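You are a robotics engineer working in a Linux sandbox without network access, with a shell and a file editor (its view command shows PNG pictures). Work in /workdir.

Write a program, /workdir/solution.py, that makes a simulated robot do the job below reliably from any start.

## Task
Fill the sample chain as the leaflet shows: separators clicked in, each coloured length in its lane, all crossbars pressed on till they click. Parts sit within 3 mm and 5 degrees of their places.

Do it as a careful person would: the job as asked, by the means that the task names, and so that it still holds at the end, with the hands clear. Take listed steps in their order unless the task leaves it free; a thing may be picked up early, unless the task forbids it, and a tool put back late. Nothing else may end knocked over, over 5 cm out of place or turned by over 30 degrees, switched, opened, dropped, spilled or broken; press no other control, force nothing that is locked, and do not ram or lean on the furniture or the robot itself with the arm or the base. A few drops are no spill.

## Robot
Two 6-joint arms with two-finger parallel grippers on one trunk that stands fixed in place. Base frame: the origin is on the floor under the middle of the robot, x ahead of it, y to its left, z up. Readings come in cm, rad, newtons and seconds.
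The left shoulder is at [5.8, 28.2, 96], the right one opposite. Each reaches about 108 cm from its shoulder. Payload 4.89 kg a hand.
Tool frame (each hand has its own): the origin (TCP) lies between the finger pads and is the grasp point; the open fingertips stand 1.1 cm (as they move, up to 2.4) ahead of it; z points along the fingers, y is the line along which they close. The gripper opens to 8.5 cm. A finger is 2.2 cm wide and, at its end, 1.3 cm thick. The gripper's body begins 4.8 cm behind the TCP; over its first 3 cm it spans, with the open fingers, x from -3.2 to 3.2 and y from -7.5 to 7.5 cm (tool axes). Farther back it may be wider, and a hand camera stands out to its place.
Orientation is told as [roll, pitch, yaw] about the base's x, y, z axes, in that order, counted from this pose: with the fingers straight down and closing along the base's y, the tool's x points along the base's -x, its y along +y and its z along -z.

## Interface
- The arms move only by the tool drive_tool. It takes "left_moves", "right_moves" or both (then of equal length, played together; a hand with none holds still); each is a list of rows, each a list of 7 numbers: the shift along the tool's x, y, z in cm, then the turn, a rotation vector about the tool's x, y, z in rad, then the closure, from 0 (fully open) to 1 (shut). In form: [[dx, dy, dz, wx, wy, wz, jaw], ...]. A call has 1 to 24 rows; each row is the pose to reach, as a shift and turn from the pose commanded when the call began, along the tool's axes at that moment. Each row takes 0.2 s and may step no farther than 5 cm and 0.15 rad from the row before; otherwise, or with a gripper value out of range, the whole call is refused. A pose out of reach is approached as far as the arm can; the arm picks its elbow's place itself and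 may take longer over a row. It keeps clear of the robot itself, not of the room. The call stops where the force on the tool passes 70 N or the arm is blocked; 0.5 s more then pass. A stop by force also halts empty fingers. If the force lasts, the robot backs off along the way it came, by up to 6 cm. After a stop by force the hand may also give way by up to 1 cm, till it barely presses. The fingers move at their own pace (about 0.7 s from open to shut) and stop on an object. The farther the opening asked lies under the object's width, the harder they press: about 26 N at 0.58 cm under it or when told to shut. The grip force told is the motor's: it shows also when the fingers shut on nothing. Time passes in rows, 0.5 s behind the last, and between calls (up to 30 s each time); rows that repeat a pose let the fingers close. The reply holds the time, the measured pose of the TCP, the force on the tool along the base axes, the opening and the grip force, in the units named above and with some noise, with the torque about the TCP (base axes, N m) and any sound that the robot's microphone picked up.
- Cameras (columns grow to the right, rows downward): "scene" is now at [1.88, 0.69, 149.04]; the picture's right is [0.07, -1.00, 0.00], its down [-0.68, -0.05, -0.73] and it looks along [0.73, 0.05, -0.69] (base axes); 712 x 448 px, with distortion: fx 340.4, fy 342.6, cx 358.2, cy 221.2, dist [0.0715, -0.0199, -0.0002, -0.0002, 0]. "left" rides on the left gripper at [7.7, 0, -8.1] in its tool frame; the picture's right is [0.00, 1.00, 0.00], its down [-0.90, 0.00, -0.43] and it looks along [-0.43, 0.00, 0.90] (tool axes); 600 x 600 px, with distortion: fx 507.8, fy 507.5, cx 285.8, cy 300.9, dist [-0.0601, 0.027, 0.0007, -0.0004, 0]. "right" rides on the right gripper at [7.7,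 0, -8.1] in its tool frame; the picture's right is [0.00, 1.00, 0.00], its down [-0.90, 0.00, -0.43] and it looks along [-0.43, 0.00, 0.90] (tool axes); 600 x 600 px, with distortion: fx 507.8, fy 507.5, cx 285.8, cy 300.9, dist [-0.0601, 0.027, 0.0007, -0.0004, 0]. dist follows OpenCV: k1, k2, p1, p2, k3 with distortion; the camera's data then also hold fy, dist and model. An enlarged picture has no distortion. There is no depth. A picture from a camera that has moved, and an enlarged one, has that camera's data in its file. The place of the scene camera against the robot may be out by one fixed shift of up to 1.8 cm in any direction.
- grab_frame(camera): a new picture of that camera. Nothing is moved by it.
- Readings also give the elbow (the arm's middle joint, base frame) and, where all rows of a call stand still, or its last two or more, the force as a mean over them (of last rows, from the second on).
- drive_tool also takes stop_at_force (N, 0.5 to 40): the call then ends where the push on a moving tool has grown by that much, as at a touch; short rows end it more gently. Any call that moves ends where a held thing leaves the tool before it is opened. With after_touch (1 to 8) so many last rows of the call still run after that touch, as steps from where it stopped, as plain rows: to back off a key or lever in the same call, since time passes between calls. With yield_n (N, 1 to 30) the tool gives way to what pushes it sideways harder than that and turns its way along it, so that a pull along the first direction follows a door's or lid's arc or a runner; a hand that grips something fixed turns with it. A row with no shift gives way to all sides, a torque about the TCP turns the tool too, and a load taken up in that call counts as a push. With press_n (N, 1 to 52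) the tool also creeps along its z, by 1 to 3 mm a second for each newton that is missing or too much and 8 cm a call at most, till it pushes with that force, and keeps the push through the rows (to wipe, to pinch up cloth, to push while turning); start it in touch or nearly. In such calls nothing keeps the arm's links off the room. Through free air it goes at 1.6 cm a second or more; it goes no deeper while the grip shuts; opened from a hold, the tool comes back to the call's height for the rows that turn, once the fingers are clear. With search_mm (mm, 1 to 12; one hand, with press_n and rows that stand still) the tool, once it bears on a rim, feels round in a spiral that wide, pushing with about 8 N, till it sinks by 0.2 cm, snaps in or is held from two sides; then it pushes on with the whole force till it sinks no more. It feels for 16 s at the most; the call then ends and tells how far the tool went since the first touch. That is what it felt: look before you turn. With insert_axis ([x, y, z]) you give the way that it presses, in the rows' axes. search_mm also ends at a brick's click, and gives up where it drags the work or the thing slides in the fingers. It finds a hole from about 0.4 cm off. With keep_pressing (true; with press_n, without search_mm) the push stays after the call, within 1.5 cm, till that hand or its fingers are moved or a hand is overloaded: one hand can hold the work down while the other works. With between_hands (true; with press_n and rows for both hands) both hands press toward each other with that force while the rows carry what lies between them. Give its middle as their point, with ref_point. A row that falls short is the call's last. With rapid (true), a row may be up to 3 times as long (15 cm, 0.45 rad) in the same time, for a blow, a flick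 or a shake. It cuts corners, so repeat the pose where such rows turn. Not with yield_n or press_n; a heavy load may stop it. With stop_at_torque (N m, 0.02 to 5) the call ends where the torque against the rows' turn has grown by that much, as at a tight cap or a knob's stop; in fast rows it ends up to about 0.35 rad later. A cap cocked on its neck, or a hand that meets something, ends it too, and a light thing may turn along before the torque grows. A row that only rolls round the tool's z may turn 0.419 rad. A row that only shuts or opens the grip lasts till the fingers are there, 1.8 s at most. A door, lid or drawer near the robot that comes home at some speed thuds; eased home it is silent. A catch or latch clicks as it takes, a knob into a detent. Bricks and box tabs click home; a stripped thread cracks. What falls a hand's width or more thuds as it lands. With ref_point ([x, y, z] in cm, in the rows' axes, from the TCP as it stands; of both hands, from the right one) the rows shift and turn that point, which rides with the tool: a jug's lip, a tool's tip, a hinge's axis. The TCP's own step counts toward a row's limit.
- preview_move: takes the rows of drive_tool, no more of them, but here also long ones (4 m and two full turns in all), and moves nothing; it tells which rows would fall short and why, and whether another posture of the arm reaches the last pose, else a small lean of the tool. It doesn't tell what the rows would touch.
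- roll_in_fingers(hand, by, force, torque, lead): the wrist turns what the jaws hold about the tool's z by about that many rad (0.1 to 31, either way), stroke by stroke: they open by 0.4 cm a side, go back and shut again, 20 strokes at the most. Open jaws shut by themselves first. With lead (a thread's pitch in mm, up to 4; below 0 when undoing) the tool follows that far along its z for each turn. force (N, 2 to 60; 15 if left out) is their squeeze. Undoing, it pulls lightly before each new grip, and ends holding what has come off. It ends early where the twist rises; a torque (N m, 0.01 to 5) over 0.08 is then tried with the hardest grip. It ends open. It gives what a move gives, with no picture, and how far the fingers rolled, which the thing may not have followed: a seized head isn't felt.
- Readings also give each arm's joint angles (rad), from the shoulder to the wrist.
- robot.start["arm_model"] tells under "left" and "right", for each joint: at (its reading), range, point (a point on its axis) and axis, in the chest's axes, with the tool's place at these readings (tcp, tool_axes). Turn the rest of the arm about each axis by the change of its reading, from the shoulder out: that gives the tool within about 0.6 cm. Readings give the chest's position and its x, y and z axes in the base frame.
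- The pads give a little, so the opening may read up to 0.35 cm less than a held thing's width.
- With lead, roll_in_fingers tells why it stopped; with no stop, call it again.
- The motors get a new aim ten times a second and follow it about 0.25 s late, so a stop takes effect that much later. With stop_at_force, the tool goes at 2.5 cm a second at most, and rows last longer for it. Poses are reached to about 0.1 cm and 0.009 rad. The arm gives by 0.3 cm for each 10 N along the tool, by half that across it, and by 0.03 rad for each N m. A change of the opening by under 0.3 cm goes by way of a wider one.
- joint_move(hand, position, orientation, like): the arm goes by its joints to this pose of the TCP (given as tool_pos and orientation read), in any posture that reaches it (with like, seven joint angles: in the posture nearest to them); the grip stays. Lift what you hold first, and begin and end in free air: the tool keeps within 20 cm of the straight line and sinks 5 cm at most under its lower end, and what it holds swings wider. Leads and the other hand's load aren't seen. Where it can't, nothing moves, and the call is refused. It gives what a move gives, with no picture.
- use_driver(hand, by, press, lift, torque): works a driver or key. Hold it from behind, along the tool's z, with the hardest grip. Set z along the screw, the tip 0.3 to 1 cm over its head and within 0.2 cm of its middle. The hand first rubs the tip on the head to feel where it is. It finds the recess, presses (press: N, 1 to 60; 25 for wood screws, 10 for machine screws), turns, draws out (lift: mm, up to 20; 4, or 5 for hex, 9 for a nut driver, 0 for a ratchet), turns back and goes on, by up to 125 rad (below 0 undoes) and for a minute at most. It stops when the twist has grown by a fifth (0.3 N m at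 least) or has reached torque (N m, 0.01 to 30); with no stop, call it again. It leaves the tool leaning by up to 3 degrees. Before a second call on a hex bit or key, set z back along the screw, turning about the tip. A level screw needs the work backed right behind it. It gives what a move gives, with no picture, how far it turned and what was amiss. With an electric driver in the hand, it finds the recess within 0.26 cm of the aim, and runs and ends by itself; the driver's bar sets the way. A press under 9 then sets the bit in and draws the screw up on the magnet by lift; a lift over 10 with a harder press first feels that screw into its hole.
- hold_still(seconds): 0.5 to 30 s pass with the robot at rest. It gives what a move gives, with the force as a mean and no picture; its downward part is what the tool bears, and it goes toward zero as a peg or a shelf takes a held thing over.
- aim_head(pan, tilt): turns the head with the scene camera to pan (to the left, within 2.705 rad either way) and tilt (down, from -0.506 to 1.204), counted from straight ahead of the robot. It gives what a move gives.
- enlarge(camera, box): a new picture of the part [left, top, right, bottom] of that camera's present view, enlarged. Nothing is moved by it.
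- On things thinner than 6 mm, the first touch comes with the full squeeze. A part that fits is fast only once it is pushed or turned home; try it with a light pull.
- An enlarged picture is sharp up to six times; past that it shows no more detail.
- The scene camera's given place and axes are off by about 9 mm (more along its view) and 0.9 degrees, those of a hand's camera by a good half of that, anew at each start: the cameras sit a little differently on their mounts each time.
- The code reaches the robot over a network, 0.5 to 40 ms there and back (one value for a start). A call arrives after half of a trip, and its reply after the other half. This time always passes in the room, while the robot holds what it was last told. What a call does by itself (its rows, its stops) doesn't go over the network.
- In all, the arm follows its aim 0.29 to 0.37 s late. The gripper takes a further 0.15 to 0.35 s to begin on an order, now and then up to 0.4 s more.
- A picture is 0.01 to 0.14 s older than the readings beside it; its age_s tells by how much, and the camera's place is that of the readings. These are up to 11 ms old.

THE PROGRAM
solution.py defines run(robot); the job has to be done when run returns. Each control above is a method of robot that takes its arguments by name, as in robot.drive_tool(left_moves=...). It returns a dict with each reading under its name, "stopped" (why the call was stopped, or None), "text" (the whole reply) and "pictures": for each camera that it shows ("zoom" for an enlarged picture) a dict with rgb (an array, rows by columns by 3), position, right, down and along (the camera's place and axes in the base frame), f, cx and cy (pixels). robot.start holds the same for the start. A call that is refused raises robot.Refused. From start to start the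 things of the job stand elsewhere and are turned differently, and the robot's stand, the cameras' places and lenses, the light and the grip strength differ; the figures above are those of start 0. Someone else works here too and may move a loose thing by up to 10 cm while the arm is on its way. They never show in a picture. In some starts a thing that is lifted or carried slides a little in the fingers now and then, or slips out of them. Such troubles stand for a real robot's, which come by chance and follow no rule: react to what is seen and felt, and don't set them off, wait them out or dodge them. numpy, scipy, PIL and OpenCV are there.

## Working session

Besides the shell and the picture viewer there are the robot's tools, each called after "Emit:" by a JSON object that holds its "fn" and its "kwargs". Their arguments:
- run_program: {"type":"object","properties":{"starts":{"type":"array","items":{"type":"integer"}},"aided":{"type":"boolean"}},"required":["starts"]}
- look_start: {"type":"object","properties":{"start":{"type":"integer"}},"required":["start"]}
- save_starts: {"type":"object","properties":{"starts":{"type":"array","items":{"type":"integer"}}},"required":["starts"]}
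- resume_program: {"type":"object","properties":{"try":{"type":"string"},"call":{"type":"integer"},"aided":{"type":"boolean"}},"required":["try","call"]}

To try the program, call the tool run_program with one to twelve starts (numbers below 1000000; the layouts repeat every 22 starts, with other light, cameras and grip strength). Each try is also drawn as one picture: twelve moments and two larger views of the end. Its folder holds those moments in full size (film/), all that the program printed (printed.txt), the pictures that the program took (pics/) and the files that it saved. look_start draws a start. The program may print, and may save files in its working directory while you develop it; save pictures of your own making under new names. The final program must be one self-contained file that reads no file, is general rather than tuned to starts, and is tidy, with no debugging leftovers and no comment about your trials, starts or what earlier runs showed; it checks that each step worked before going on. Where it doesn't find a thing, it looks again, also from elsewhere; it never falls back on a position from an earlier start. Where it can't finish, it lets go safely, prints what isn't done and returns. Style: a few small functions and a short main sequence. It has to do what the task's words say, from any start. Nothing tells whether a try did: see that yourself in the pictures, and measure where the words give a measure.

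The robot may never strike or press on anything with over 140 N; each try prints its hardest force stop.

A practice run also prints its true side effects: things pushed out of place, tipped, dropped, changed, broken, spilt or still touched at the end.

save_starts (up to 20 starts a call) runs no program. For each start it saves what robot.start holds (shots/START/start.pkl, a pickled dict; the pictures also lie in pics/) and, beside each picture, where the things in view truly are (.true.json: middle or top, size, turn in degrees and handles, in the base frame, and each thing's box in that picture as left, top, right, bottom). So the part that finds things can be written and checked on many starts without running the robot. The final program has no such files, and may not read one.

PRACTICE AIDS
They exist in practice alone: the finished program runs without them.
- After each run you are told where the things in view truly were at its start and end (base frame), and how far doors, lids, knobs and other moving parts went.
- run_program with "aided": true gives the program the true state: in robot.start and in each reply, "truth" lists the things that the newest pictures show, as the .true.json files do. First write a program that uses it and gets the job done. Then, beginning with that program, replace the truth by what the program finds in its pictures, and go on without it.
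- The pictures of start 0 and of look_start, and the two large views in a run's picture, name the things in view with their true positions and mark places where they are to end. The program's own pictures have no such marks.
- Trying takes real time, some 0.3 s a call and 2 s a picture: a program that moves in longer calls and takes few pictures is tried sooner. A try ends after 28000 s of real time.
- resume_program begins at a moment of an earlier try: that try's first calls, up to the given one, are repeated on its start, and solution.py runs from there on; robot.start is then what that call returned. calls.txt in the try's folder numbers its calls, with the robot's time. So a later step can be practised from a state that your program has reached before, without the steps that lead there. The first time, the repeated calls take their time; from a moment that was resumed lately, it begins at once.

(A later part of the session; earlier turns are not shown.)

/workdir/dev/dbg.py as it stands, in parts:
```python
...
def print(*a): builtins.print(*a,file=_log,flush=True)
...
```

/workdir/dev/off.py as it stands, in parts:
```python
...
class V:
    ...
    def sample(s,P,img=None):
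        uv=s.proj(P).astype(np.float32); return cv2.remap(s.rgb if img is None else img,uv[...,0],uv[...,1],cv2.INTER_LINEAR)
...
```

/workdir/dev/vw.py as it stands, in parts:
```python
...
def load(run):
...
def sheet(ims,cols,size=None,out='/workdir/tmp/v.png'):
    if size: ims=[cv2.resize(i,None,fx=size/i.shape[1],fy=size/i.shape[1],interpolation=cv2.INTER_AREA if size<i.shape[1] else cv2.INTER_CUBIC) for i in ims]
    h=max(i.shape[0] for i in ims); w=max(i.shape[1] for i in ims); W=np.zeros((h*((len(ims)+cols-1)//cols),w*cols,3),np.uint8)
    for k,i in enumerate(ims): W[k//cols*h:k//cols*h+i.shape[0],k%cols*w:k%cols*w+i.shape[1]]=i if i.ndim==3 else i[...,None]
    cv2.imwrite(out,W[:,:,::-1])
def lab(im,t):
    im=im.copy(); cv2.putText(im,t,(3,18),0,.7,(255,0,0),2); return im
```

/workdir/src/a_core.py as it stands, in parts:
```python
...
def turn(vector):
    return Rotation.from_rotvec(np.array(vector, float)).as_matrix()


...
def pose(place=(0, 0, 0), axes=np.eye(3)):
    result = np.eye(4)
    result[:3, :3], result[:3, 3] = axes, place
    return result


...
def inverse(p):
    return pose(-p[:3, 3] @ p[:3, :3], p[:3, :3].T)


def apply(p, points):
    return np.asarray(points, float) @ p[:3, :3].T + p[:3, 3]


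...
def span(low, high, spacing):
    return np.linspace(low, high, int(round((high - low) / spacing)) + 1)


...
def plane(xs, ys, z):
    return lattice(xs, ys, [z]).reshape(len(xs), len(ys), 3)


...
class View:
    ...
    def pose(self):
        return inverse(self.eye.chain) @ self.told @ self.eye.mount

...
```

View /workdir/start0/pics/000_scene.png

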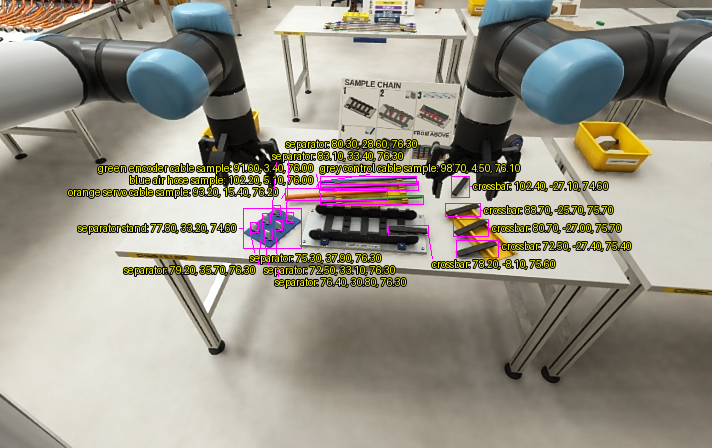

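```bash
cd /workdir && ls dev tmp && cat dev/e8.py && cat tmp/tr.py && python3 tmp/tr.py | cut -c1-420
```

```text
dev:
ba.py
ba2.py
dbg.py
e1.py
e10.py
e11.py
e12.py
e2.py
e3.py
e4.py
e5.py
e6.py
e7.py
e8.py
e9.py
g1.py
mk.py
off.py
vant.py
vw.py
xlib.py

tmp:
ba.pkl
ba_l.pkl
ba_r.pkl
m0.png
m1.png
mm.py
mont.py
reach.py
tr.py
v.png
v2.png
def vantage(arm, target, sight, distance):
    best=None
    now=arm.pose
    for slant in span(0,.9,.15):
      for az in span(0,6.02,.262):
        along=turn(Z*az)@turn(-Y*slant)@-Z
        for roll in span(0,5.76,.524):
            axes=axes_from(along,turn(Z*roll)@Y)@turn(Y*CAMERA_LEAN)
            if axes[2,2]>-.65: continue
            tool=pose(target-distance*along-axes@CAMERA_AT,axes)
            cost=8*np.linalg.norm(along-sight)+(1+axes[2,2])*3+.2*np.linalg.norm(axes-now[:3,:3])
            if (best is None or cost<best[0]) and tool[2,3]>9.5 and apply(arm.eye.chain,target-distance*along)[0]<104 and arm.reaches(tool): best=cost,tool
        if slant==0: break
def tr(robot,arm,cam='scene'):
    T=robot.grab_frame(camera=cam)['truth']
    return [(t['name'],apply(inverse(arm.eye.chain),t['centre'])*[1,1,0]+Z*(t['centre'][2]-74),t['yaw'],t['tilt']) for t in T]
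def dump(T,key=''):
    print('   T',' | '.join(f"{n[:5]} {c[0]:.1f} {c[1]:.1f} {c[2]:.1f} y{y:.0f} t{t:.0f}" for n,c,y,t in sorted(T,key=lambda t:(t[0],t[1][1])) if key in n))
def run(robot):
    job=Job(robot); job.find_chain(); a=job.right; log=[]
    def keep(v,tag): log.append((tag,dict(rgb=v.rgb,f=v.f,cx=v.centre[0],cy=v.centre[1],position=v.told[:3,3],right=v.told[:3,0],down=v.told[:3,1],along=v.told[:3,2]),v.eye.name))
    def save(): pickle.dump((log,{a.name:(a.eye.chain,a.eye.mount) for a in (job.left,job.right)}),open('views.pkl','wb'))
    for tag,p in (('o_chain',lattice([-9,9],[-20,20],[0,5])),('o_bars',lattice([-20,33],[-58,0],[0])),('o_cab',lattice([-8,33],[-32,32],[0])),('o_stand',lattice([-15,20],[15,48],[0]))): keep(job.overview(p),tag)
    T=tr(robot,a); dump(T); log.append(('truth',robot.grab_frame(camera='scene')['truth'],''))
    calibrate(a)
    for k,(n,c,yaw,tilt) in enumerate(t for t in T if t[0]=='crossbar'):
        w=turn(Z*np.radians(yaw))@X
        for j,s in enumerate((unit(w*.8-Z),unit(-w*.8-Z),-Z)):
            t=vantage(a,c,s,25)
            if t is None: continue
            a.move(shifted(t,Z*3),t,t); keep(a.look(c+lattice([-6,6],[-6,6],[0])),f'bar{k}_{j}')
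    job.park(a); dump(tr(robot,a)); a=job.left; calibrate(a); 
    pickle.dump({a.name:(a.eye.chain,a.eye.mount) for a in (job.left,job.right)},open('cal.pkl','wb'))
    T=tr(robot,a); dump(T)
    c=np.mean([t[1] for t in T if t[0]=='separator'],0)
    for j,s in enumerate((-Z,unit(X*.7-Z))):
        t=vantage(a,c,s,26); a.move(t,t); keep(a.look(c+lattice([-8,8],[-8,8],[0])),f'stand_{j}')
    save()
    slots=[np.array([x,y,0]) for y in (5.6,-5.6) for x in (0,2.6,-2.6)]
    blocked=any('sample' in t[0] and abs(t[1][0])<5 for t in T)
    seps=[t for t in tr(robot,a,'left') if t[0]=='separator']
    def grasp(c,yaw,up):
        for tl in (0,.2,-.2,.4,-.4,.6,-.6):
          for f in (0,np.pi):
            ax=turn(Z*(yaw+f))@turn(Y*tl)@FINGERS_DOWN
            yield pose(c-up*ax[:,2],ax)
    if not blocked:
      for k,((n,c,yaw,tilt),slot) in enumerate(zip(seps,slots)):
        yaw=np.radians(yaw+90); yaw=(yaw+np.pi/2)%np.pi-np.pi/2
        p=pose([c[0],c[1],3.9],turn(Z*yaw)); q=pose(slot+Z*4.3)
        g=next(g for g in grasp(p[:3,3]-Z*1.1,yaw,1.9) if a.reaches(g) and a.reaches(q@inverse(p)@g)); grip=inverse(p)@g
        a.jaw=1-3.2/8.5; a.move(shifted(g,Z*10),shifted(g,Z*5),shifted(g,Z*5)); keep(a.look(c+lattice([-4,4],[-4,4],[0])),f'sep{k}_hover'); dump(tr(robot,a,'left'),'separator')
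        if a.move(shifted(g,Z*2.5)) or a.move(g,stop_at_force=6): show(a,'BLOCKED')
        a.jaw=1.; a.move(a.pose,a.pose,a.pose); show(a,'shut')
        grip=inverse(p)@a.pose; grip[1,3]=0; t=q@grip
        a.move(shifted(g,Z*2),shifted(g,Z*7),shifted(t,Z*7),shifted(t,Z*3)); show(a,'carried')
        if a.reading('grip_width')<1.5: print('LOST'); dump(tr(robot,a)); a.jaw=0; a.move(shifted(a.pose,Z*12)); keep(a.look(),'lost'); continue
        keep(a.look(apply(a.pose@inverse(grip),lattice([-2,2],[-3,3],[-4,0]))),f'sep{k}_held'); log.append((f'sep{k}_tool',a.pose,grip)); dump([x for x in tr(robot,a,'left') if x[1][2]>4],'separator')
        a.move(shifted(t,Z*.9)); a.settle(shifted(t,Z*.9))
        a.drive([a.pose]*4,press_n=14,search_mm=4,insert_axis=(a.pose[:3,:3].T@-Z).tolist()); show(a,'search'); print(a.reply['text'][:300].replace('\n',' / ')); print('   rel',(a.pose@inverse(grip))[:3,3]-q[:3,3])
        a.jaw=1-3.2/8.5; a.move(a.pose,a.pose); a.move(shifted(t,Z*8))
    T=tr(robot,a); dump(T)
    for name,x,r in (('green',3.9,.6),('orange',-3.9,.8),('grey',1.3,.7),('blue',-1.3,.6)):
        a.jaw=0
        c=next((t for t in T if name in t[0]),None)
        if c is None: continue
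        n,c,yaw,tilt=c; u=turn(Z*np.radians(yaw))@X
        for j,e in enumerate((9,-9)):
            t=vantage(a,c+e*u,-Z,28)
            if t is not None: a.move(t,t); keep(a.look(),f'{name}_{j}')
        if blocked: continue
        yaw=(np.radians(yaw))%np.pi
        p=pose(c,turn(Z*yaw)); q=pose([x,0,5.6],turn(Z*np.pi/2))
        gs=[p@pose(axes=turn(X*tl)@turn(Z*f)@FINGERS_DOWN)@pose([0,0,-1.9]) for tl in (0,.39,-.39) for f in (0,np.pi)]
        g=next((g for g in gs if a.reaches(g) and a.reaches(q@inverse(p)@g)),None)
        if g is None: print('no grip',name); continue
        t=q@inverse(p)@g; up=g@pose([0,0,-5]); a.jaw=1-(2*r+1)/8.5
        a.move(up,up); keep(a.look(),f'{name}_hover'); dump(tr(robot,a,'left'),'sample')
        if a.move(g,stop_at_force=6): show(a,'BLOCKED')
        a.jaw=1.; a.move(a.pose,a.pose,a.pose); show(a,'shut')
        a.move(shifted(g,Z*6),shifted(t,Z*2.5),t); show(a,'carried'); dump(tr(robot,a,'left'),name)
        a.jaw=1-(2*r+1)/8.5; a.move(a.pose,a.pose); a.move(shifted(t,Z*10))
    job.park(a); dump(tr(robot,a)); keep(job.overview(lattice([-9,9],[-20,20],[0,5])),'o_end'); save()
import json,glob,pickle
for s in range(20):
    T={}
    for f in glob.glob(f'shots/{s}/pics/*.true.json'):
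        d=json.load(open(f))
        for t in d['things']: T[(t['name'],tuple(t['centre']))]=t
    st=pickle.load(open(f'shots/{s}/start.pkl','rb'))
    print('==',s,st['left_tool_pos'],st['right_tool_pos'],st['chest position'],'f',st['pictures']['scene']['f'],st['pictures']['left']['f'],st['pictures']['right']['f'],st['pictures']['scene']['position'])
    print('  cab',[ (k[0][:4],*t['centre'],t['yaw'],t['tilt']) for k,t in sorted(T.items()) if 'sample' in k[0]])
    print('  bar',[ (*t['centre'],t['yaw'],t['tilt']) for k,t in sorted(T.items()) if k[0]=='crossbar'])
    print('  oth',[ (k[0],*t['centre'],t['yaw'],t['size']) for k,t in sorted(T.items()) if k[0] not in('crossbar','separator') and 'sample' not in k[0]], sum(k[0]=='separator' for k in T))
== 0 [58.37, 27.69, 106.36] [54.25, -14.04, 109.58] [0.0, -0.01, 96.01] f 340.4 507.8 507.8 [  1.88   0.69 149.04]
  cab [('blue', 102.2, 5.1, 76.0, -81.0, 0), ('gree', 91.6, 3.4, 76.0, -81.0, 0), ('grey', 98.7, 4.5, 76.1, -81.0, 0), ('oran', 93.2, 15.4, 76.2, -79.0, 0)]
  bar [(72.5, -27.4, 75.4, 19.0, 9), (78.2, -8.1, 75.6, -2.0, 0), (80.7, -27.0, 75.7, 33.0, 0), (88.7, -25.7, 75.7, 27.0, 0), (102.4, -27.1, 74.6, -120.0, 0)]
  oth [('separator stand', 77.8, 33.2, 74.6, -120.0, [11.0, 14.0, 1.2])] 6
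== 1 [62.7, 27.59, 108.84] [66.05, -22.14, 100.47] [0.0, -0.0, 96.02] f 325.7 507.8 507.8 [  1.89  -0.81 149.07]
  cab [('blue', 97.5, -3.1, 76.0, -104.0, 0), ('gree', 87.0, -0.5, 76.0, -104.0, 0), ('grey', 94.0, -2.2, 76.1, -104.0, 0), ('oran', 90.5, -1.3, 76.2, -104.0, 0)]
  bar [(64.2, -33.8, 74.6, -1.0, 0), (78.7, -32.5, 75.7, -34.0, 13), (84.7, -37.1, 75.7, 166.0, 0), (95.0, -25.0, 74.6, -61.0, 0), (95.3, -42.0, 75.7, 162.0, 0)]
  oth [('crossbar stand', 86.1, -37.4, 74.9, -98.0, [10.0, 22.4, 1.8])] 6
== 2 [62.39, 34.81, 102.2] [60.88, -19.38, 100.54] [0.0, 0.02, 96.01] f 362.2 507.8 507.8 [  1.69   0.45 148.72]
  cab [('blue', 96.1, 11.2, 76.0, -91.0, 0), ('gree', 85.3, 11.3, 76.0, -91.0, 0), ('grey', 92.5, 11.2, 76.1, -91.0, 0), ('oran', 72.2, 0.0, 76.4, 93.0, 0)]
  bar [(64.1, -15.3, 74.9, 176.0, 66), (76.0, -29.3, 75.7, 170.0, 0), (88.5, -37.5, 74.6, 135.0, 180), (88.5, -22.8, 75.5, -19.0, 10), (102.2, -23.9, 74.6, 110.0, 0)]
  oth [('separator stand', 75.2, 32.5, 74.6, -86.0, [11.0, 14.0, 1.2])] 6
== 3 [60.38, 33.45, 104.96] [54.25, -14.06, 103.09] [0.01, 0.01, 96.0] f 343.6 507.8 507.8 [  1.85   0.39 148.95]
  cab [('blue', 103.6, 14.5, 76.0, -99.0, 0), ('gree', 93.0, 16.1, 76.0, -99.0, 0), ('grey', 100.1, 15.1, 76.1, -99.0, 0), ('oran', 96.5, 15.6, 76.2, -99.0, 0)]
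  bar [(69.9, -37.3, 74.6, -153.0, 180), (74.2, -14.7, 74.8, -101.0, 19), (81.0, -35.9, 75.2, 155.0, 7), (88.6, -21.0, 75.4, 155.0, 11), (105.8, -10.5, 74.6, 3.0, 0)]
  oth [('separator stand', 75.5, 37.1, 74.6, -99.0, [11.0, 14.0, 1.2])] 6
== 4 [59.57, 30.02, 103.6] [64.32, -15.52, 105.12] [0.0, -0.0, 96.0] f 263.8 507.8 507.8 [  1.64   0.66 148.65]
  cab [('blue', 95.4, 7.6, 76.0, -89.0, 0), ('gree', 84.6, 7.4, 76.0, -89.0, 0), ('grey', 100.8, -0.4, 74.7, -91.0, 0), ('oran', 88.2, 7.5, 76.2, -89.0, 0)]
  bar [(64.4, -25.8, 74.6, -25.0, 0), (67.6, -13.6, 75.2, 107.0, 6), (81.9, -37.2, 74.6, 149.0, 0), (88.1, -18.2, 74.6, -110.0, 0), (97.4, -34.4, 74.6, 150.0, 0)]
  oth [('separator stand', 72.0, 38.7, 74.6, -87.0, [11.0, 14.0, 1.2])] 6
== 5 [59.2, 19.24, 100.95] [58.61, -25.43, 105.87] [-0.01, -0.01, 96.01] f 323.6 507.8 507.8 [  1.9   -1.46 149.2 ]
  cab [('blue', 98.7, -5.3, 76.0, -93.0, 0), ('gree', 87.9, -4.8, 76.0, -93.0, 0), ('grey', 95.1, -5.2, 76.1, -93.0, 0), ('oran', 91.5, -2.4, 76.2, -93.0, 0)]
  bar [(63.7, -32.7, 74.6, 11.0, 0), (71.0, -13.4, 75.6, -13.0, 0), (73.1, -43.3, 75.5, 144.0, 12), (84.0, -37.4, 75.7, 5.0, 0), (93.7, -33.0, 74.6, 34.0, 0)]
  oth [('separator stand', 79.3, 21.8, 74.6, -105.0, [11.0, 14.0, 1.2])] 6
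== 6 [52.82, 18.74, 106.7] [58.51, -35.21, 109.31] [-0.0, 0.01, 96.01] f 320.6 507.8 507.8 [  1.83  -1.99 149.21]
  cab [('blue', 102.6, -11.6, 76.0, -86.0, 0), ('gree', 91.8, -12.3, 76.0, -86.0, 0), ('grey', 99.0, -11.8, 76.1, -86.0, 0), ('oran', 95.4, -12.1, 76.2, -86.0, 0)]
  bar [(72.2, -30.4, 75.2, 133.0, 6), (77.9, -45.8, 75.7, 175.0, 13), (79.8, -22.8, 75.6, 0.0, 0), (83.4, -38.5, 75.7, 179.0, 0), (103.7, -43.6, 74.6, 19.0, 0)]
  oth [('crossbar stand', 85.6, -41.8, 74.9, -89.0, [10.0, 22.4, 1.8])] 6
== 7 [57.7, 45.35, 102.74] [55.47, -7.85, 105.02] [-0.01, -0.01, 95.99] f 352.7 507.8 507.8 [  1.46   1.77 148.59]
  cab [('blue', 100.0, 13.5, 76.0, -91.0, 0), ('gree', 89.2, 13.7, 76.0, -91.0, 0), ('grey', 96.4, 13.6, 76.1, -91.0, 0), ('oran', 92.8, 13.6, 76.2, -91.0, 0)]
  bar [(61.5, -6.4, 74.6, -5.0, 180), (74.4, -4.5, 75.2, -108.0, 6), (81.9, -23.1, 75.7, 177.0, 12), (95.8, -10.7, 74.6, -151.0, 0), (102.3, -20.2, 74.6, -92.0, 0)]
  oth [('separator stand', 75.1, 48.6, 74.6, -56.0, [11.0, 14.0, 1.2])] 6
== 8 [59.81, 32.04, 102.09] [58.78, -19.58, 103.15] [0.01, 0.0, 95.99] f 303.5 507.8 507.8 [  2.52  -2.71 150.92]
  cab [('blue', 97.3, -0.2, 76.0, -104.0, 0), ('gree', 86.8, 2.3, 76.0, -104.0, 0), ('grey', 93.8, 0.6, 76.1, -104.0, 0), ('oran', 90.3, 1.5, 76.2, -104.0, 0)]
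  bar [(65.8, -24.8, 74.9, 91.0, 3), (71.9, -30.1, 75.1, -102.0, 0), (86.1, -41.7, 74.6, -113.0, 0), (87.5, -29.9, 75.7, -1.0, 0), (98.0, -25.8, 74.6, -126.0, 0)]
  oth [('separator stand', 73.4, 33.6, 74.6, -103.0, [11.0, 14.0, 1.2])] 6
== 9 [60.44, 52.23, 109.52] [61.37, -11.95, 106.99] [-0.0, 0.01, 95.99] f 349.3 507.8 507.8 [  1.74  -0.23 148.78]
  cab [('blue', 97.7, 19.0, 76.0, -97.0, 0), ('gree', 87.0, 20.3, 76.0, -97.0, 0), ('grey', 94.2, 19.4, 76.1, -97.0, 0), ('oran', 90.6, 19.8, 76.2, -97.0, 0)]
  bar [(67.1, -12.4, 74.6, -119.0, 0), (69.9, -25.2, 75.7, -13.0, 0), (76.5, -3.4, 75.6, -174.0, 0), (94.7, -30.3, 74.6, -155.0, 0), (94.7, -10.7, 74.6, 74.0, 0)]
  oth [('crossbar stand', 74.5, -25.4, 74.9, -101.0, [10.0, 22.4, 1.8])] 6
== 10 [51.83, 21.33, 103.67] [64.77, -21.18, 100.95] [0.0, 0.0, 95.99] f 274.1 507.8 507.8 [  2.31  -1.78 150.04]
  cab [('blue', 98.1, 3.2, 76.0, -87.0, 0), ('gree', 87.3, 2.6, 76.0, -87.0, 0), ('grey', 94.5, 3.0, 76.1, -87.0, 0), ('oran', 73.8, -0.2, 76.4, 76.0, 0)]
  bar [(64.5, -10.0, 75.2, 168.0, 6), (64.7, -37.1, 74.6, -143.0, 0), (66.7, -26.5, 74.6, -91.0, 180), (84.5, -35.0, 75.7, 0.0, 0), (104.0, -34.0, 74.6, -108.0, 0)]
  oth [('crossbar stand', 80.0, -35.0, 74.9, -90.0, [10.0, 22.4, 1.8])] 6
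== 11 [67.28, 38.44, 101.35] [56.94, -17.66, 106.15] [-0.01, -0.01, 96.0] f 328.3 507.8 507.8 [  1.87  -0.88 149.04]
  cab [('blue', 96.5, -2.6, 76.0, -98.0, 0), ('gree', 85.8, -1.2, 76.0, -98.0, 0), ('grey', 93.0, -2.2, 76.1, -98.0, 0), ('oran', 71.3, -7.4, 76.4, -92.0, 0)]
  bar [(63.5, -27.5, 74.6, -178.0, 0), (75.3, -39.5, 75.2, 39.0, 7), (80.9, -31.0, 75.7, 3.0, 0), (88.4, -28.0, 75.7, 150.0, 1), (99.7, -27.0, 74.6, -53.0, 0)]
  oth [('separator stand', 82.1, 32.7, 74.6, -65.0, [11.0, 14.0, 1.2])] 6
== 12 [51.53, 22.04, 108.66] [65.73, -29.22, 104.84] [0.01, 0.01, 95.99] f 347.2 507.8 507.8 [  2.53   0.16 150.17]
  cab [('blue', 96.2, -7.6, 76.0, -101.0, 0), ('gree', 85.6, -5.5, 76.0, -101.0, 0), ('grey', 92.7, -6.9, 76.1, -101.0, 0), ('oran', 89.2, -6.2, 76.2, -101.0, 0)]
  bar [(68.5, -36.5, 75.7, 8.0, 0), (70.6, -26.2, 74.6, 90.0, 180), (74.4, -42.4, 75.6, -155.0, 12), (83.6, -48.4, 74.6, 149.0, 0), (93.3, -37.7, 74.9, 51.0, 3)]
  oth [('crossbar stand', 78.9, -37.5, 74.9, -81.0, [10.0, 22.4, 1.8])] 6
== 13 [44.34, 41.45, 103.49] [56.01, -2.3, 104.92] [0.01, -0.01, 96.0] f 267.1 507.8 507.8 [  1.93   1.38 149.24]
  cab [('blue', 103.2, 21.4, 76.0, -83.0, 0), ('gree', 92.4, 20.2, 76.0, -83.0, 0), ('grey', 99.6, 21.0, 76.1, -83.0, 0), ('oran', 96.0, 20.6, 76.2, -83.0, 0)]
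  bar [(71.8, -18.8, 74.6, 169.0, 0), (73.4, -7.9, 74.9, 61.0, 177), (86.8, -16.1, 75.7, -8.0, 0), (99.1, -16.8, 75.7, 169.0, 0), (100.4, -1.6, 74.6, -111.0, 0)]
  oth [('separator stand', 77.8, 46.4, 74.6, -98.0, [11.0, 14.0, 1.2])] 6
== 14 [49.17, 37.59, 101.99] [54.62, -12.6, 103.55] [0.01, 0.01, 96.0] f 304.3 507.8 507.8 [  1.8    0.5  148.88]
  cab [('blue', 101.3, 12.0, 76.0, -96.0, 0), ('gree', 90.6, 13.2, 76.0, -96.0, 0), ('grey', 97.7, 12.4, 76.1, -96.0, 0), ('oran', 94.2, 12.8, 76.2, -96.0, 0)]
  bar [(67.6, -4.5, 74.6, -13.0, 0), (74.5, -34.8, 74.6, 115.0, 180), (76.5, -21.9, 75.7, -35.0, 15), (84.9, -22.5, 75.7, 6.0, 0), (100.2, -28.1, 74.9, -133.0, 66)]
  oth [('crossbar stand', 84.6, -25.0, 74.9, -84.0, [10.0, 22.4, 1.8])] 6
== 15 [53.38, 34.65, 109.92] [54.84, -11.58, 107.63] [0.0, 0.01, 96.0] f 263.1 507.8 507.8 [  1.64   0.67 148.65]
  cab [('blue', 96.7, 7.1, 76.0, -88.0, 0), ('gree', 85.9, 6.8, 76.0, -88.0, 0), ('grey', 101.6, 17.2, 74.7, -91.0, 0), ('oran', 89.5, 6.9, 76.2, -88.0, 0)]
  bar [(64.5, -21.3, 74.6, 39.0, 0), (77.2, -14.8, 75.2, 124.0, 6), (80.0, -25.0, 75.7, 0.0, 0), (85.4, -34.6, 74.9, 3.0, 3), (98.5, -19.8, 74.6, 145.0, 0)]
  oth [('crossbar stand', 80.0, -25.0, 74.9, -90.0, [10.0, 22.4, 1.8])] 6
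== 16 [59.02, 35.06, 109.19] [53.11, -17.95, 107.81] [-0.02, -0.0, 96.0] f 304.0 507.8 507.8 [  1.75  -0.51 148.81]
  cab [('blue', 99.5, 3.5, 76.0, -95.0, 0), ('gree', 88.7, 4.5, 76.0, -95.0, 0), ('grey', 95.9, 3.8, 76.1, -95.0, 0), ('oran', 92.3, 4.1, 76.2, -95.0, 0)]
  bar [(64.2, -35.8, 74.6, 16.0, 0), (64.6, -22.4, 74.6, -148.0, 0), (85.0, -41.6, 74.6, -97.0, 0), (92.7, -28.3, 74.9, -179.0, 66), (98.7, -33.7, 74.6, -20.0, 0)]
  oth [('separator stand', 70.5, 33.2, 74.6, -82.0, [11.0, 14.0, 1.2])] 6
== 17 [62.49, 19.38, 102.53] [57.56, -22.45, 104.28] [-0.03, 0.01, 96.02] f 326.8 507.8 507.8 [  1.84  -0.81 148.99]
  cab [('blue', 99.3, -4.1, 76.0, -97.0, 0), ('gree', 88.5, -2.9, 76.0, -97.0, 0), ('grey', 95.7, -3.7, 76.1, -97.0, 0), ('oran', 75.3, -2.5, 76.4, -84.0, 0)]
  bar [(64.5, -38.9, 74.6, -4.0, 0), (69.4, -38.5, 75.7, 179.0, 0), (78.8, -32.2, 75.7, -154.0, 0), (89.6, -47.6, 74.6, -108.0, 0), (96.0, -37.7, 74.6, -47.0, 0)]
  oth [('separator stand', 86.6, 22.2, 74.6, -90.0, [11.0, 14.0, 1.2])] 6
== 18 [52.63, 27.85, 110.17] [53.58, -16.39, 110.35] [0.02, -0.01, 96.01] f 363.1 507.8 507.8 [  1.81   0.66 148.91]
  cab [('blue', 97.8, 12.7, 76.0, -77.0, 0), ('gree', 87.3, 10.3, 76.0, -77.0, 0), ('grey', 94.3, 11.9, 76.1, -77.0, 0), ('oran', 90.8, 11.1, 76.2, -77.0, 0)]
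  bar [(72.4, -13.8, 75.2, 128.0, 6), (79.6, -31.6, 75.1, 101.0, 180), (90.1, -32.0, 75.6, 179.0, 11), (96.0, -11.5, 74.6, 71.0, 0), (99.8, -28.2, 74.9, -119.0, 3)]
  oth [('separator stand', 71.6, 30.7, 74.6, -103.0, [11.0, 14.0, 1.2])] 6
== 19 [54.02, 30.9, 104.08] [68.44, -20.57, 103.01] [-0.01, 0.0, 95.99] f 298.8 507.8 507.8 [  1.65   0.74 148.68]
  cab [('blue', 97.6, 9.0, 76.0, -90.0, 0), ('gree', 86.8, 9.0, 76.0, -90.0, 0), ('grey', 94.0, 9.0, 76.1, -90.0, 0), ('oran', 90.4, 9.0, 76.2, -90.0, 0)]
  bar [(63.6, -15.7, 74.6, 11.0, 180), (71.7, -29.2, 75.4, 137.0, 12), (74.4, -3.3, 75.6, 3.0, 0), (89.1, -17.3, 75.5, 133.0, 15), (91.3, -34.3, 74.6, 121.0, 0)]
  oth [('crossbar stand', 83.7, -22.6, 74.9, -83.0, [10.0, 22.4, 1.8])] 6
```

```bash
cd /workdir && cat > tmp/a.py <<'E'
exec(open('/workdir/dev/vw.py').read())
d,e=load('011_start8')
print([(k,v.rgb.shape) for k,v in d.items() if isinstance(v,View)][:12])
sheet([lab(d[k].rgb,k) for k in ('o_chain','o_bars','o_cab','o_stand')],2,800)
E
python3 tmp/a.py
```

```text
[('o_chain', (449, 712, 3)), ('o_bars', (449, 712, 3)), ('o_cab', (449, 712, 3)), ('o_stand', (449, 712, 3)), ('bar0_0', (600, 600, 3)), ('bar0_1', (600, 600, 3)), ('bar0_2', (600, 600, 3)), ('bar1_0', (600, 600, 3)), ('bar1_1', (600, 600, 3)), ('bar1_2', (600, 600, 3)), ('bar2_0', (600, 600, 3)), ('bar2_1', (600, 600, 3))]
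```

View /workdir/tmp/v.png

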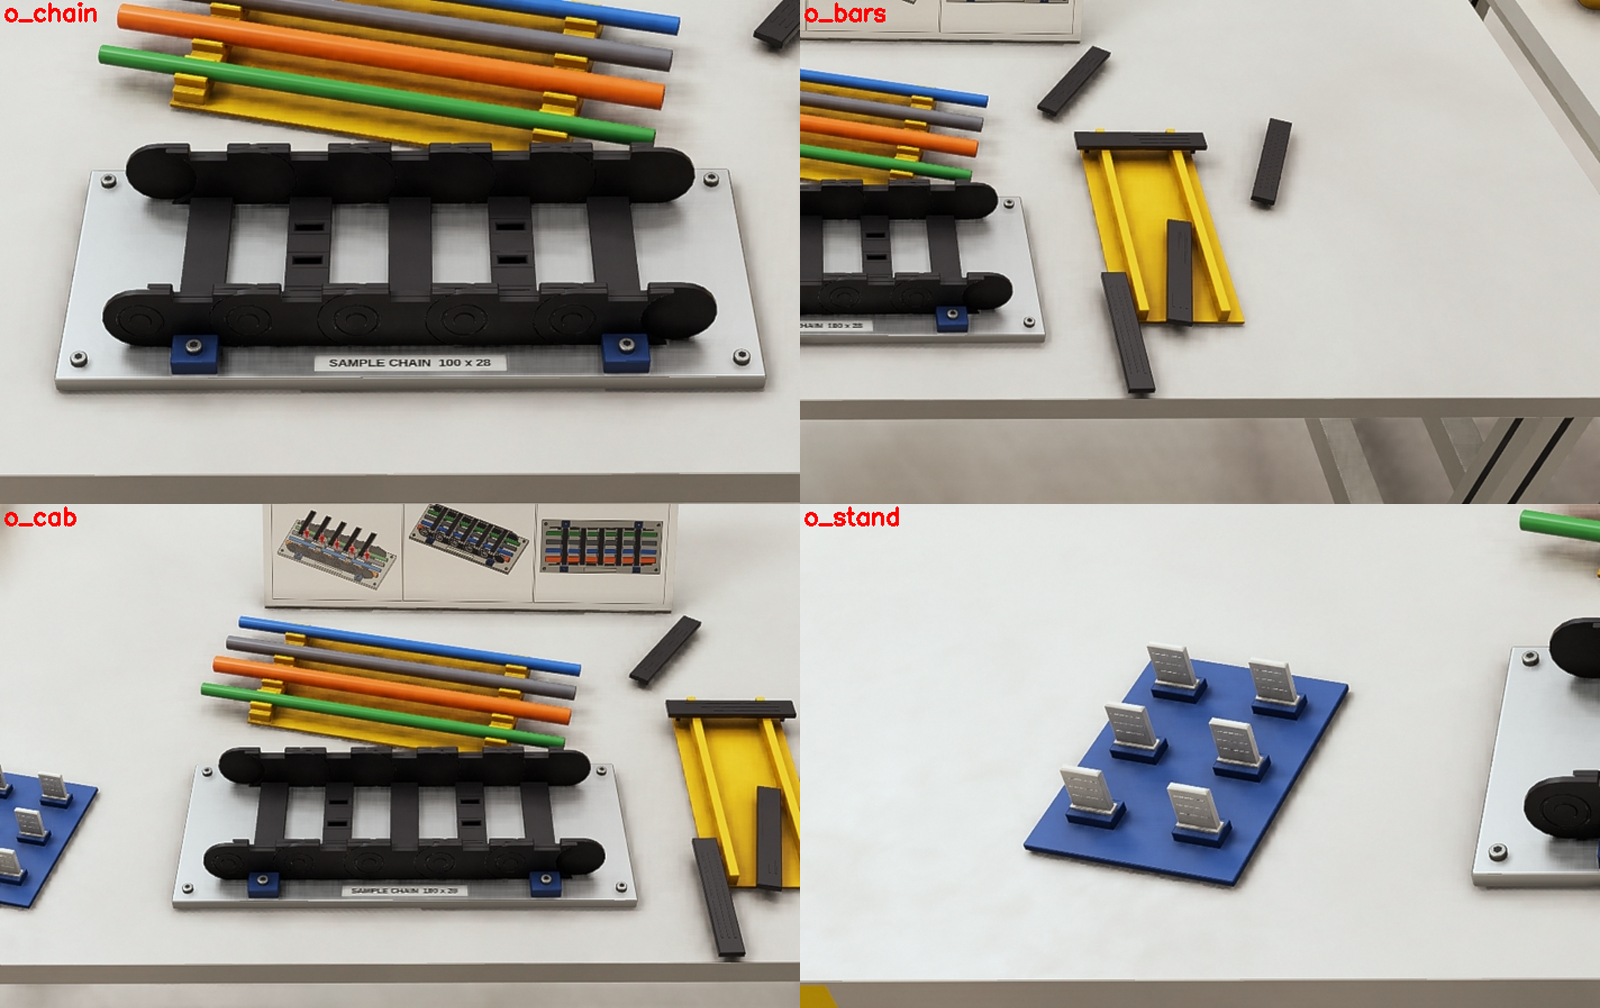

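```bash
cd /workdir && cat > tmp/a.py <<'E'
exec(open('/workdir/dev/vw.py').read())
d,e=load('011_start8')
print([k for k in d])
sheet([lab(d[k].rgb,k) for k in ('bar0_0','bar0_2','bar1_0','bar1_1','bar1_2','bar3_0','stand_0','stand_1','sep0_hover','sep0_held','green_0','blue_hover')],4,400)
E
python3 tmp/a.py
```

```text
['o_chain', 'o_bars', 'o_cab', 'o_stand', 'truth', 'bar0_0', 'bar0_1', 'bar0_2', 'bar1_0', 'bar1_1', 'bar1_2', 'bar2_0', 'bar2_1', 'bar2_2', 'bar3_0', 'bar3_1', 'bar3_2', 'bar4_0', 'bar4_1', 'bar4_2', 'stand_0', 'stand_1', 'sep0_hover', 'sep0_held', 'sep0_tool', 'sep1_hover', 'sep1_held', 'sep1_tool', 'sep2_hover', 'sep2_held', 'sep2_tool', 'sep3_hover', 'sep3_held', 'sep3_tool', 'sep4_hover', 'sep4_held', 'sep4_tool', 'sep5_hover', 'sep5_held', 'sep5_tool', 'green_0', 'green_1', 'green_hover', 'orange_0', 'orange_1', 'orange_hover', 'grey_0', 'grey_1', 'grey_hover', 'blue_0', 'blue_1', 'blue_hover', 'o_end']
```

View /workdir/tmp/v.png

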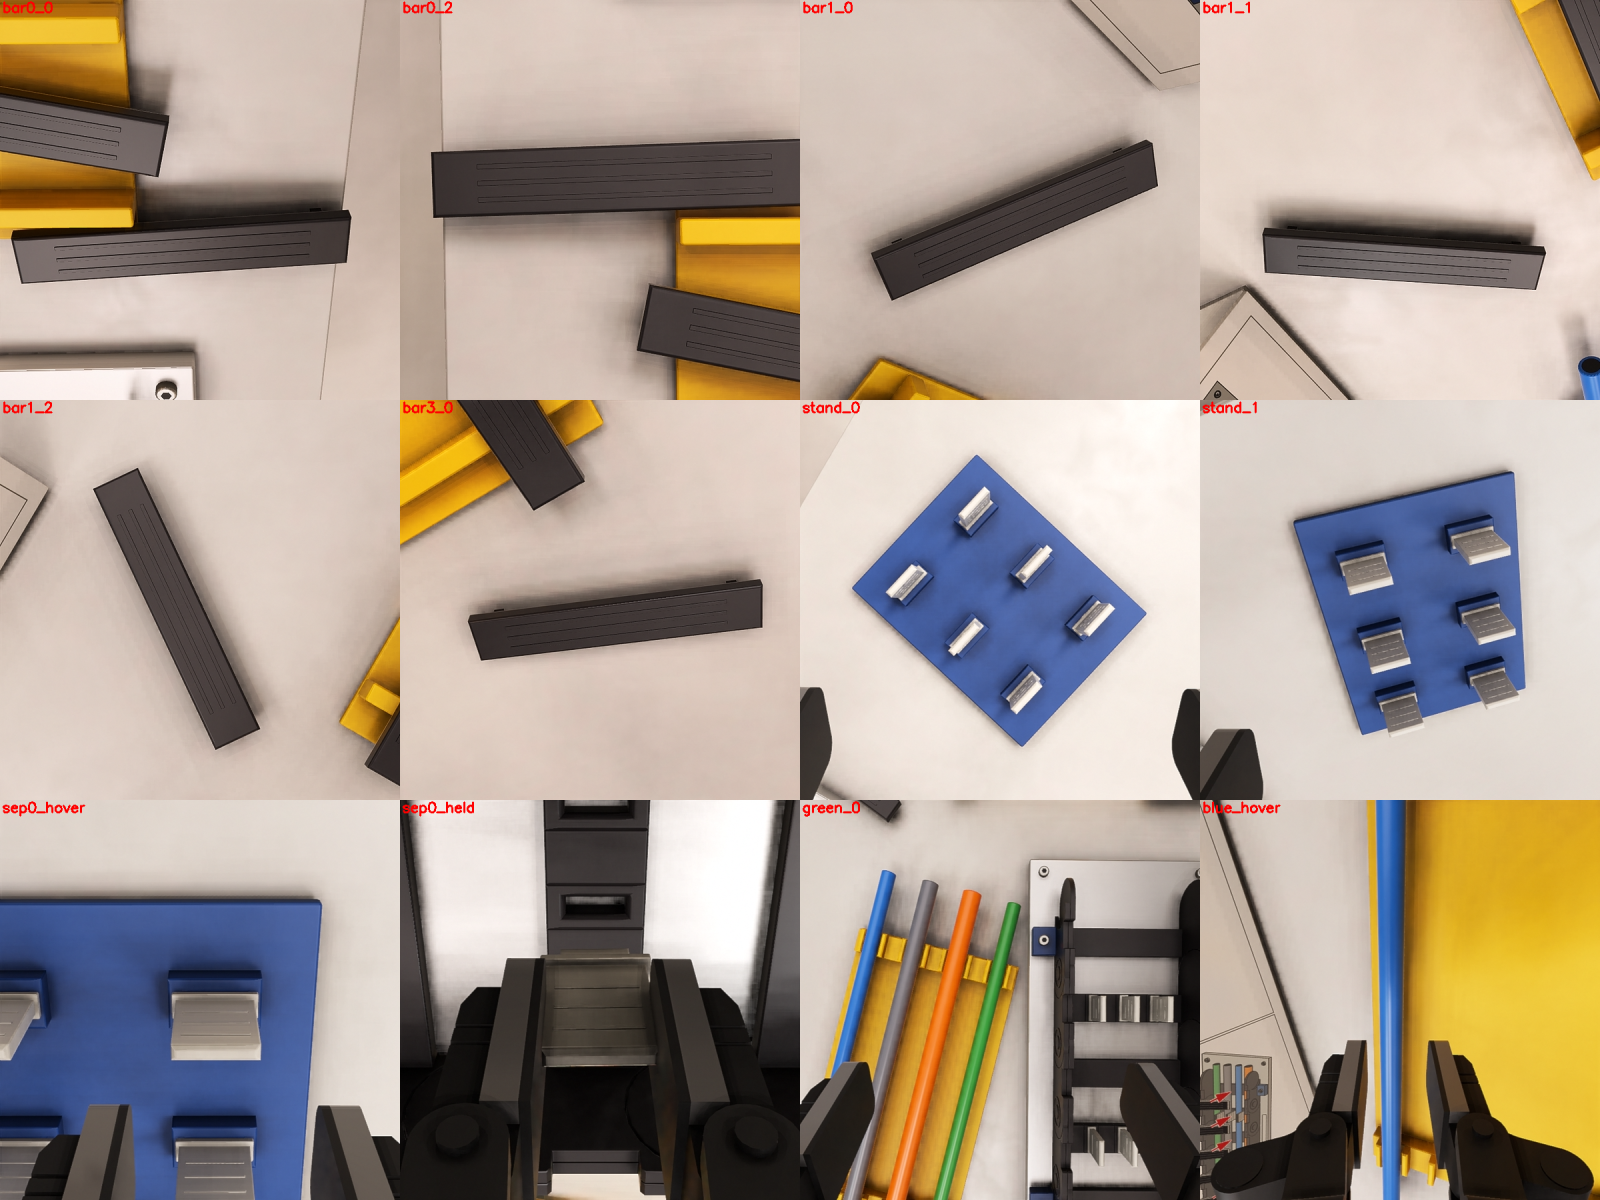

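```bash
cd /workdir && cat > tmp/a.py <<'E'
exec(open('/workdir/dev/vw.py').read())
def ortho(v,frame,xs,ys,z,grid=1):
    im=v.sample(v.rgb,apply(frame,plane(xs,ys,z))).copy()
    for i,x in enumerate(xs):
        if abs(x/grid-round(x/grid))<1e-6: im[i,:8 if round(x)%5 else 20]=(255,0,0); im[i,-8 if round(x)%5 else -20:]=(255,0,0)
    for j,y in enumerate(ys):
        if abs(y/grid-round(y/grid))<1e-6: im[:8 if round(y)%5 else 20,j]=(255,0,0); im[-8 if round(y)%5 else -20:,j]=(255,0,0)
    return im
d,e=load('011_start8')
T=d['truth'][0]
for t in T: print(t['name'],t['centre'],t['yaw'],t['size'])
def fr(t,eye,z0=True):
    c=apply(inverse(eye.chain),t['centre']); c[2]=0
    return pose(c,turn(Z*np.radians(t['yaw'])))
st=[t for t in T if t['name']=='separator stand'][0]
ims=[ortho(d['stand_0'],fr(st,e['left']),span(-8,8,.04),span(-8,8,.04),z) for z in (0.4,1.2,3.9)]
ims+=[ortho(d['stand_1'],fr(st,e['left']),span(-8,8,.04),span(-8,8,.04),z) for z in (0.4,1.2,3.9)]
sheet(ims,3,520)
E
python3 tmp/a.py
```

```text
orange servo cable sample [90.3, 1.5, 76.2] -104.0 [34.0, 1.6, 1.6]
blue air hose sample [97.3, -0.2, 76.0] -104.0 [34.0, 1.2, 1.2]
grey control cable sample [93.8, 0.6, 76.1] -104.0 [34.0, 1.4, 1.4]
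green encoder cable sample [86.8, 2.3, 76.0] -104.0 [34.0, 1.2, 1.2]
separator [69.7, 37.4, 76.3] -103.0 [2.2, 0.7, 3.2]
separator [68.4, 31.9, 76.3] -103.0 [2.2, 0.7, 3.2]
separator [74.1, 36.4, 76.3] -103.0 [2.2, 0.7, 3.2]
separator [72.8, 30.9, 76.3] -103.0 [2.2, 0.7, 3.2]
separator [78.4, 35.4, 76.3] -103.0 [2.2, 0.7, 3.2]
separator [77.2, 29.9, 76.3] -103.0 [2.2, 0.7, 3.2]
crossbar [65.8, -24.8, 74.9] 91.0 [2.0, 11.6, 1.3]
crossbar [98.0, -25.8, 74.6] -126.0 [2.0, 11.6, 1.3]
crossbar [71.9, -30.1, 75.1] -102.0 [2.0, 11.6, 1.3]
crossbar [86.1, -41.7, 74.6] -113.0 [2.0, 11.6, 1.3]
crossbar [87.5, -29.9, 75.7] -1.0 [2.0, 11.6, 1.3]Traceback (most recent call last):
  File "/workdir/tmp/a.py", line 15, in <module>
    st=[t for t in T if t['name']=='separator stand'][0]
       ~~~~~~~~~~~~~~~~~~~~~~~~~~~~~~~~~~~~~~~~~~~~~~^^^
IndexError: list index out of range
```

View /workdir/tmp/v.png

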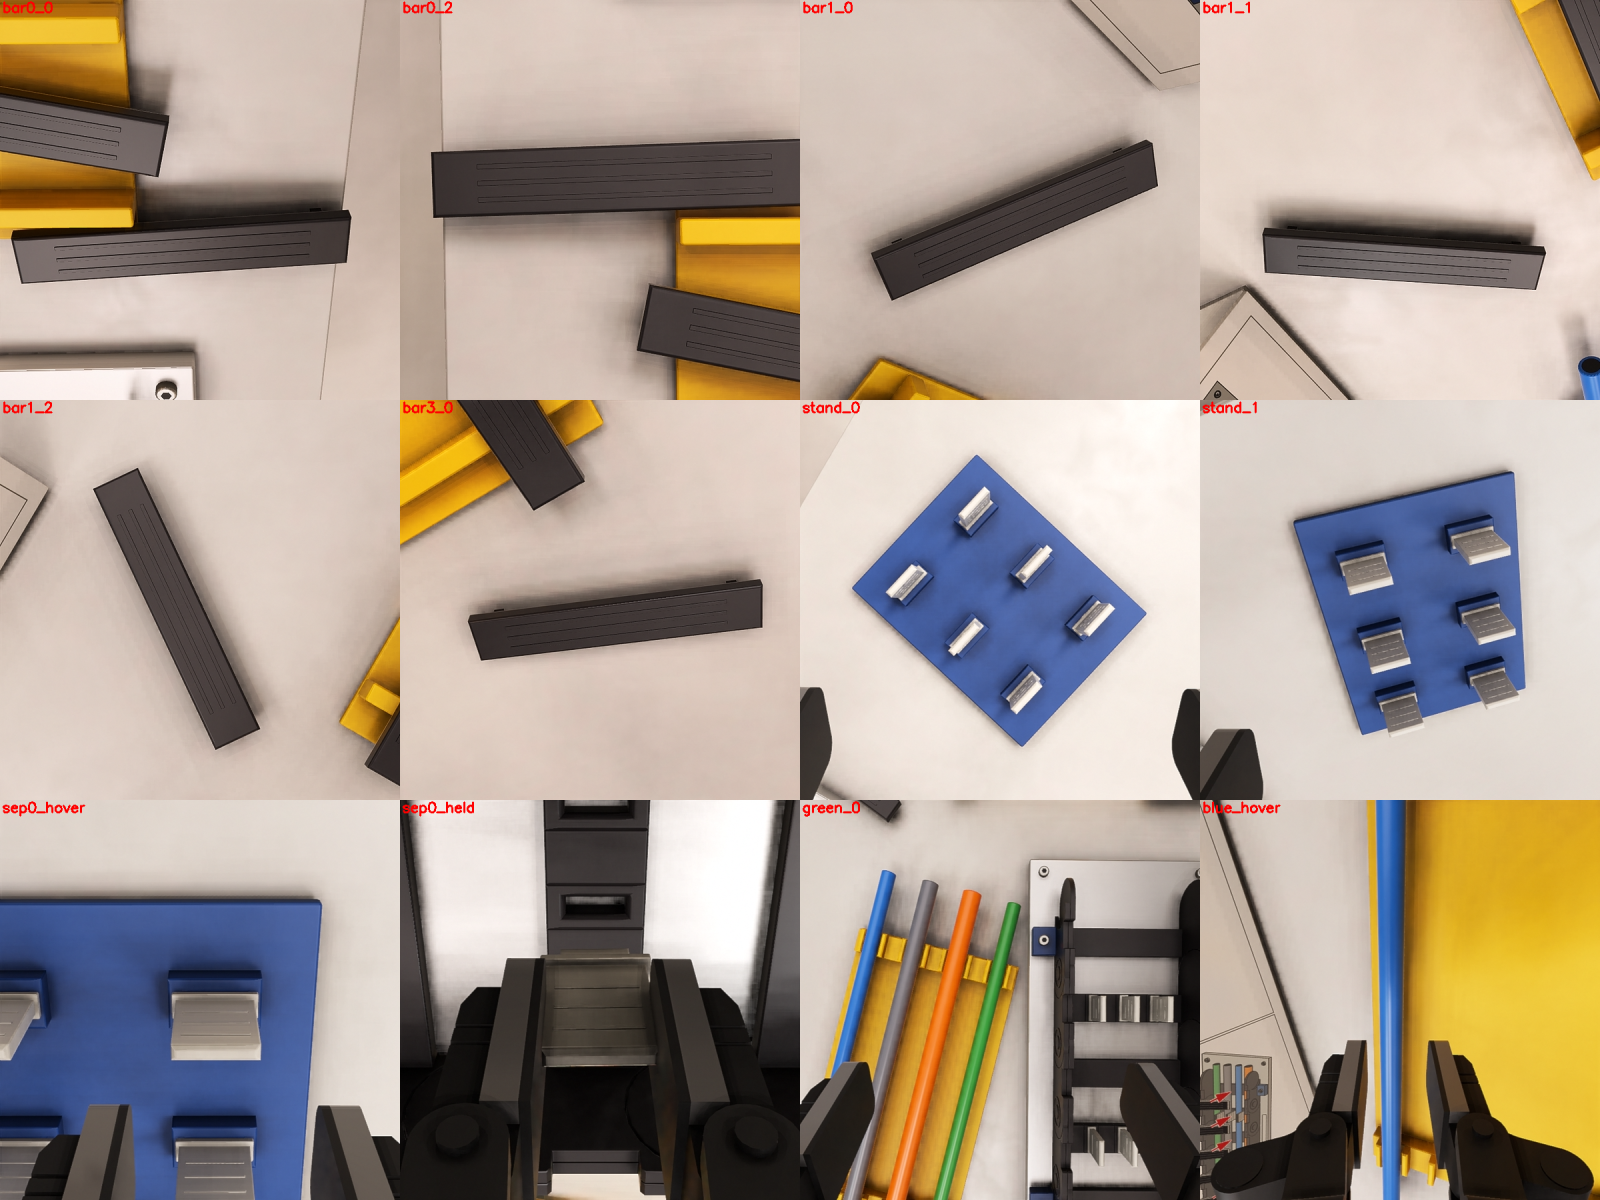

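```bash
cd /workdir && cat >> dev/vw.py <<'E'
def ortho(v,frame,xs,ys,z,grid=1):
    im=v.sample(v.rgb,apply(frame,plane(xs,ys,z))).copy()
    for i,x in enumerate(xs):
        if abs(x/grid-round(x/grid))<1e-6: im[i,:8 if round(x)%5 else 20]=(255,0,0); im[i,-8 if round(x)%5 else -20:]=(255,0,0)
    for j,y in enumerate(ys):
        if abs(y/grid-round(y/grid))<1e-6: im[:8 if round(y)%5 else 20,j]=(255,0,0); im[-8 if round(y)%5 else -20:,j]=(255,0,0)
    return im
def fr(t,eye,z0=True):
    c=apply(inverse(eye.chain),t['centre']); c[2]=0 if z0 else t['centre'][2]-74
    return pose(c,turn(Z*np.radians(t['yaw'])))
RUNS=[f'011_start{s}' for s in (0,2,3,4,7,8,12,13,14,15,18,19)]
E
cat > tmp/a.py <<'E'
exec(open('/workdir/dev/vw.py').read())
d,e=load('011_start8')
T=d['truth'][0]
S=[t for t in T if t['name']=='separator']
st=dict(centre=np.mean([t['centre'] for t in S],0),yaw=S[0]['yaw'])
ims=[ortho(d['stand_0'],fr(st,e['left']),span(-8,8,.04),span(-8,8,.04),z) for z in (0.4,1.2,3.9)]
ims+=[ortho(d['stand_1'],fr(st,e['left']),span(-8,8,.04),span(-8,8,.04),z) for z in (0.4,1.2,3.9)]
sheet(ims,3,520)
E
python3 tmp/a.py
```

```text
(no output)
```

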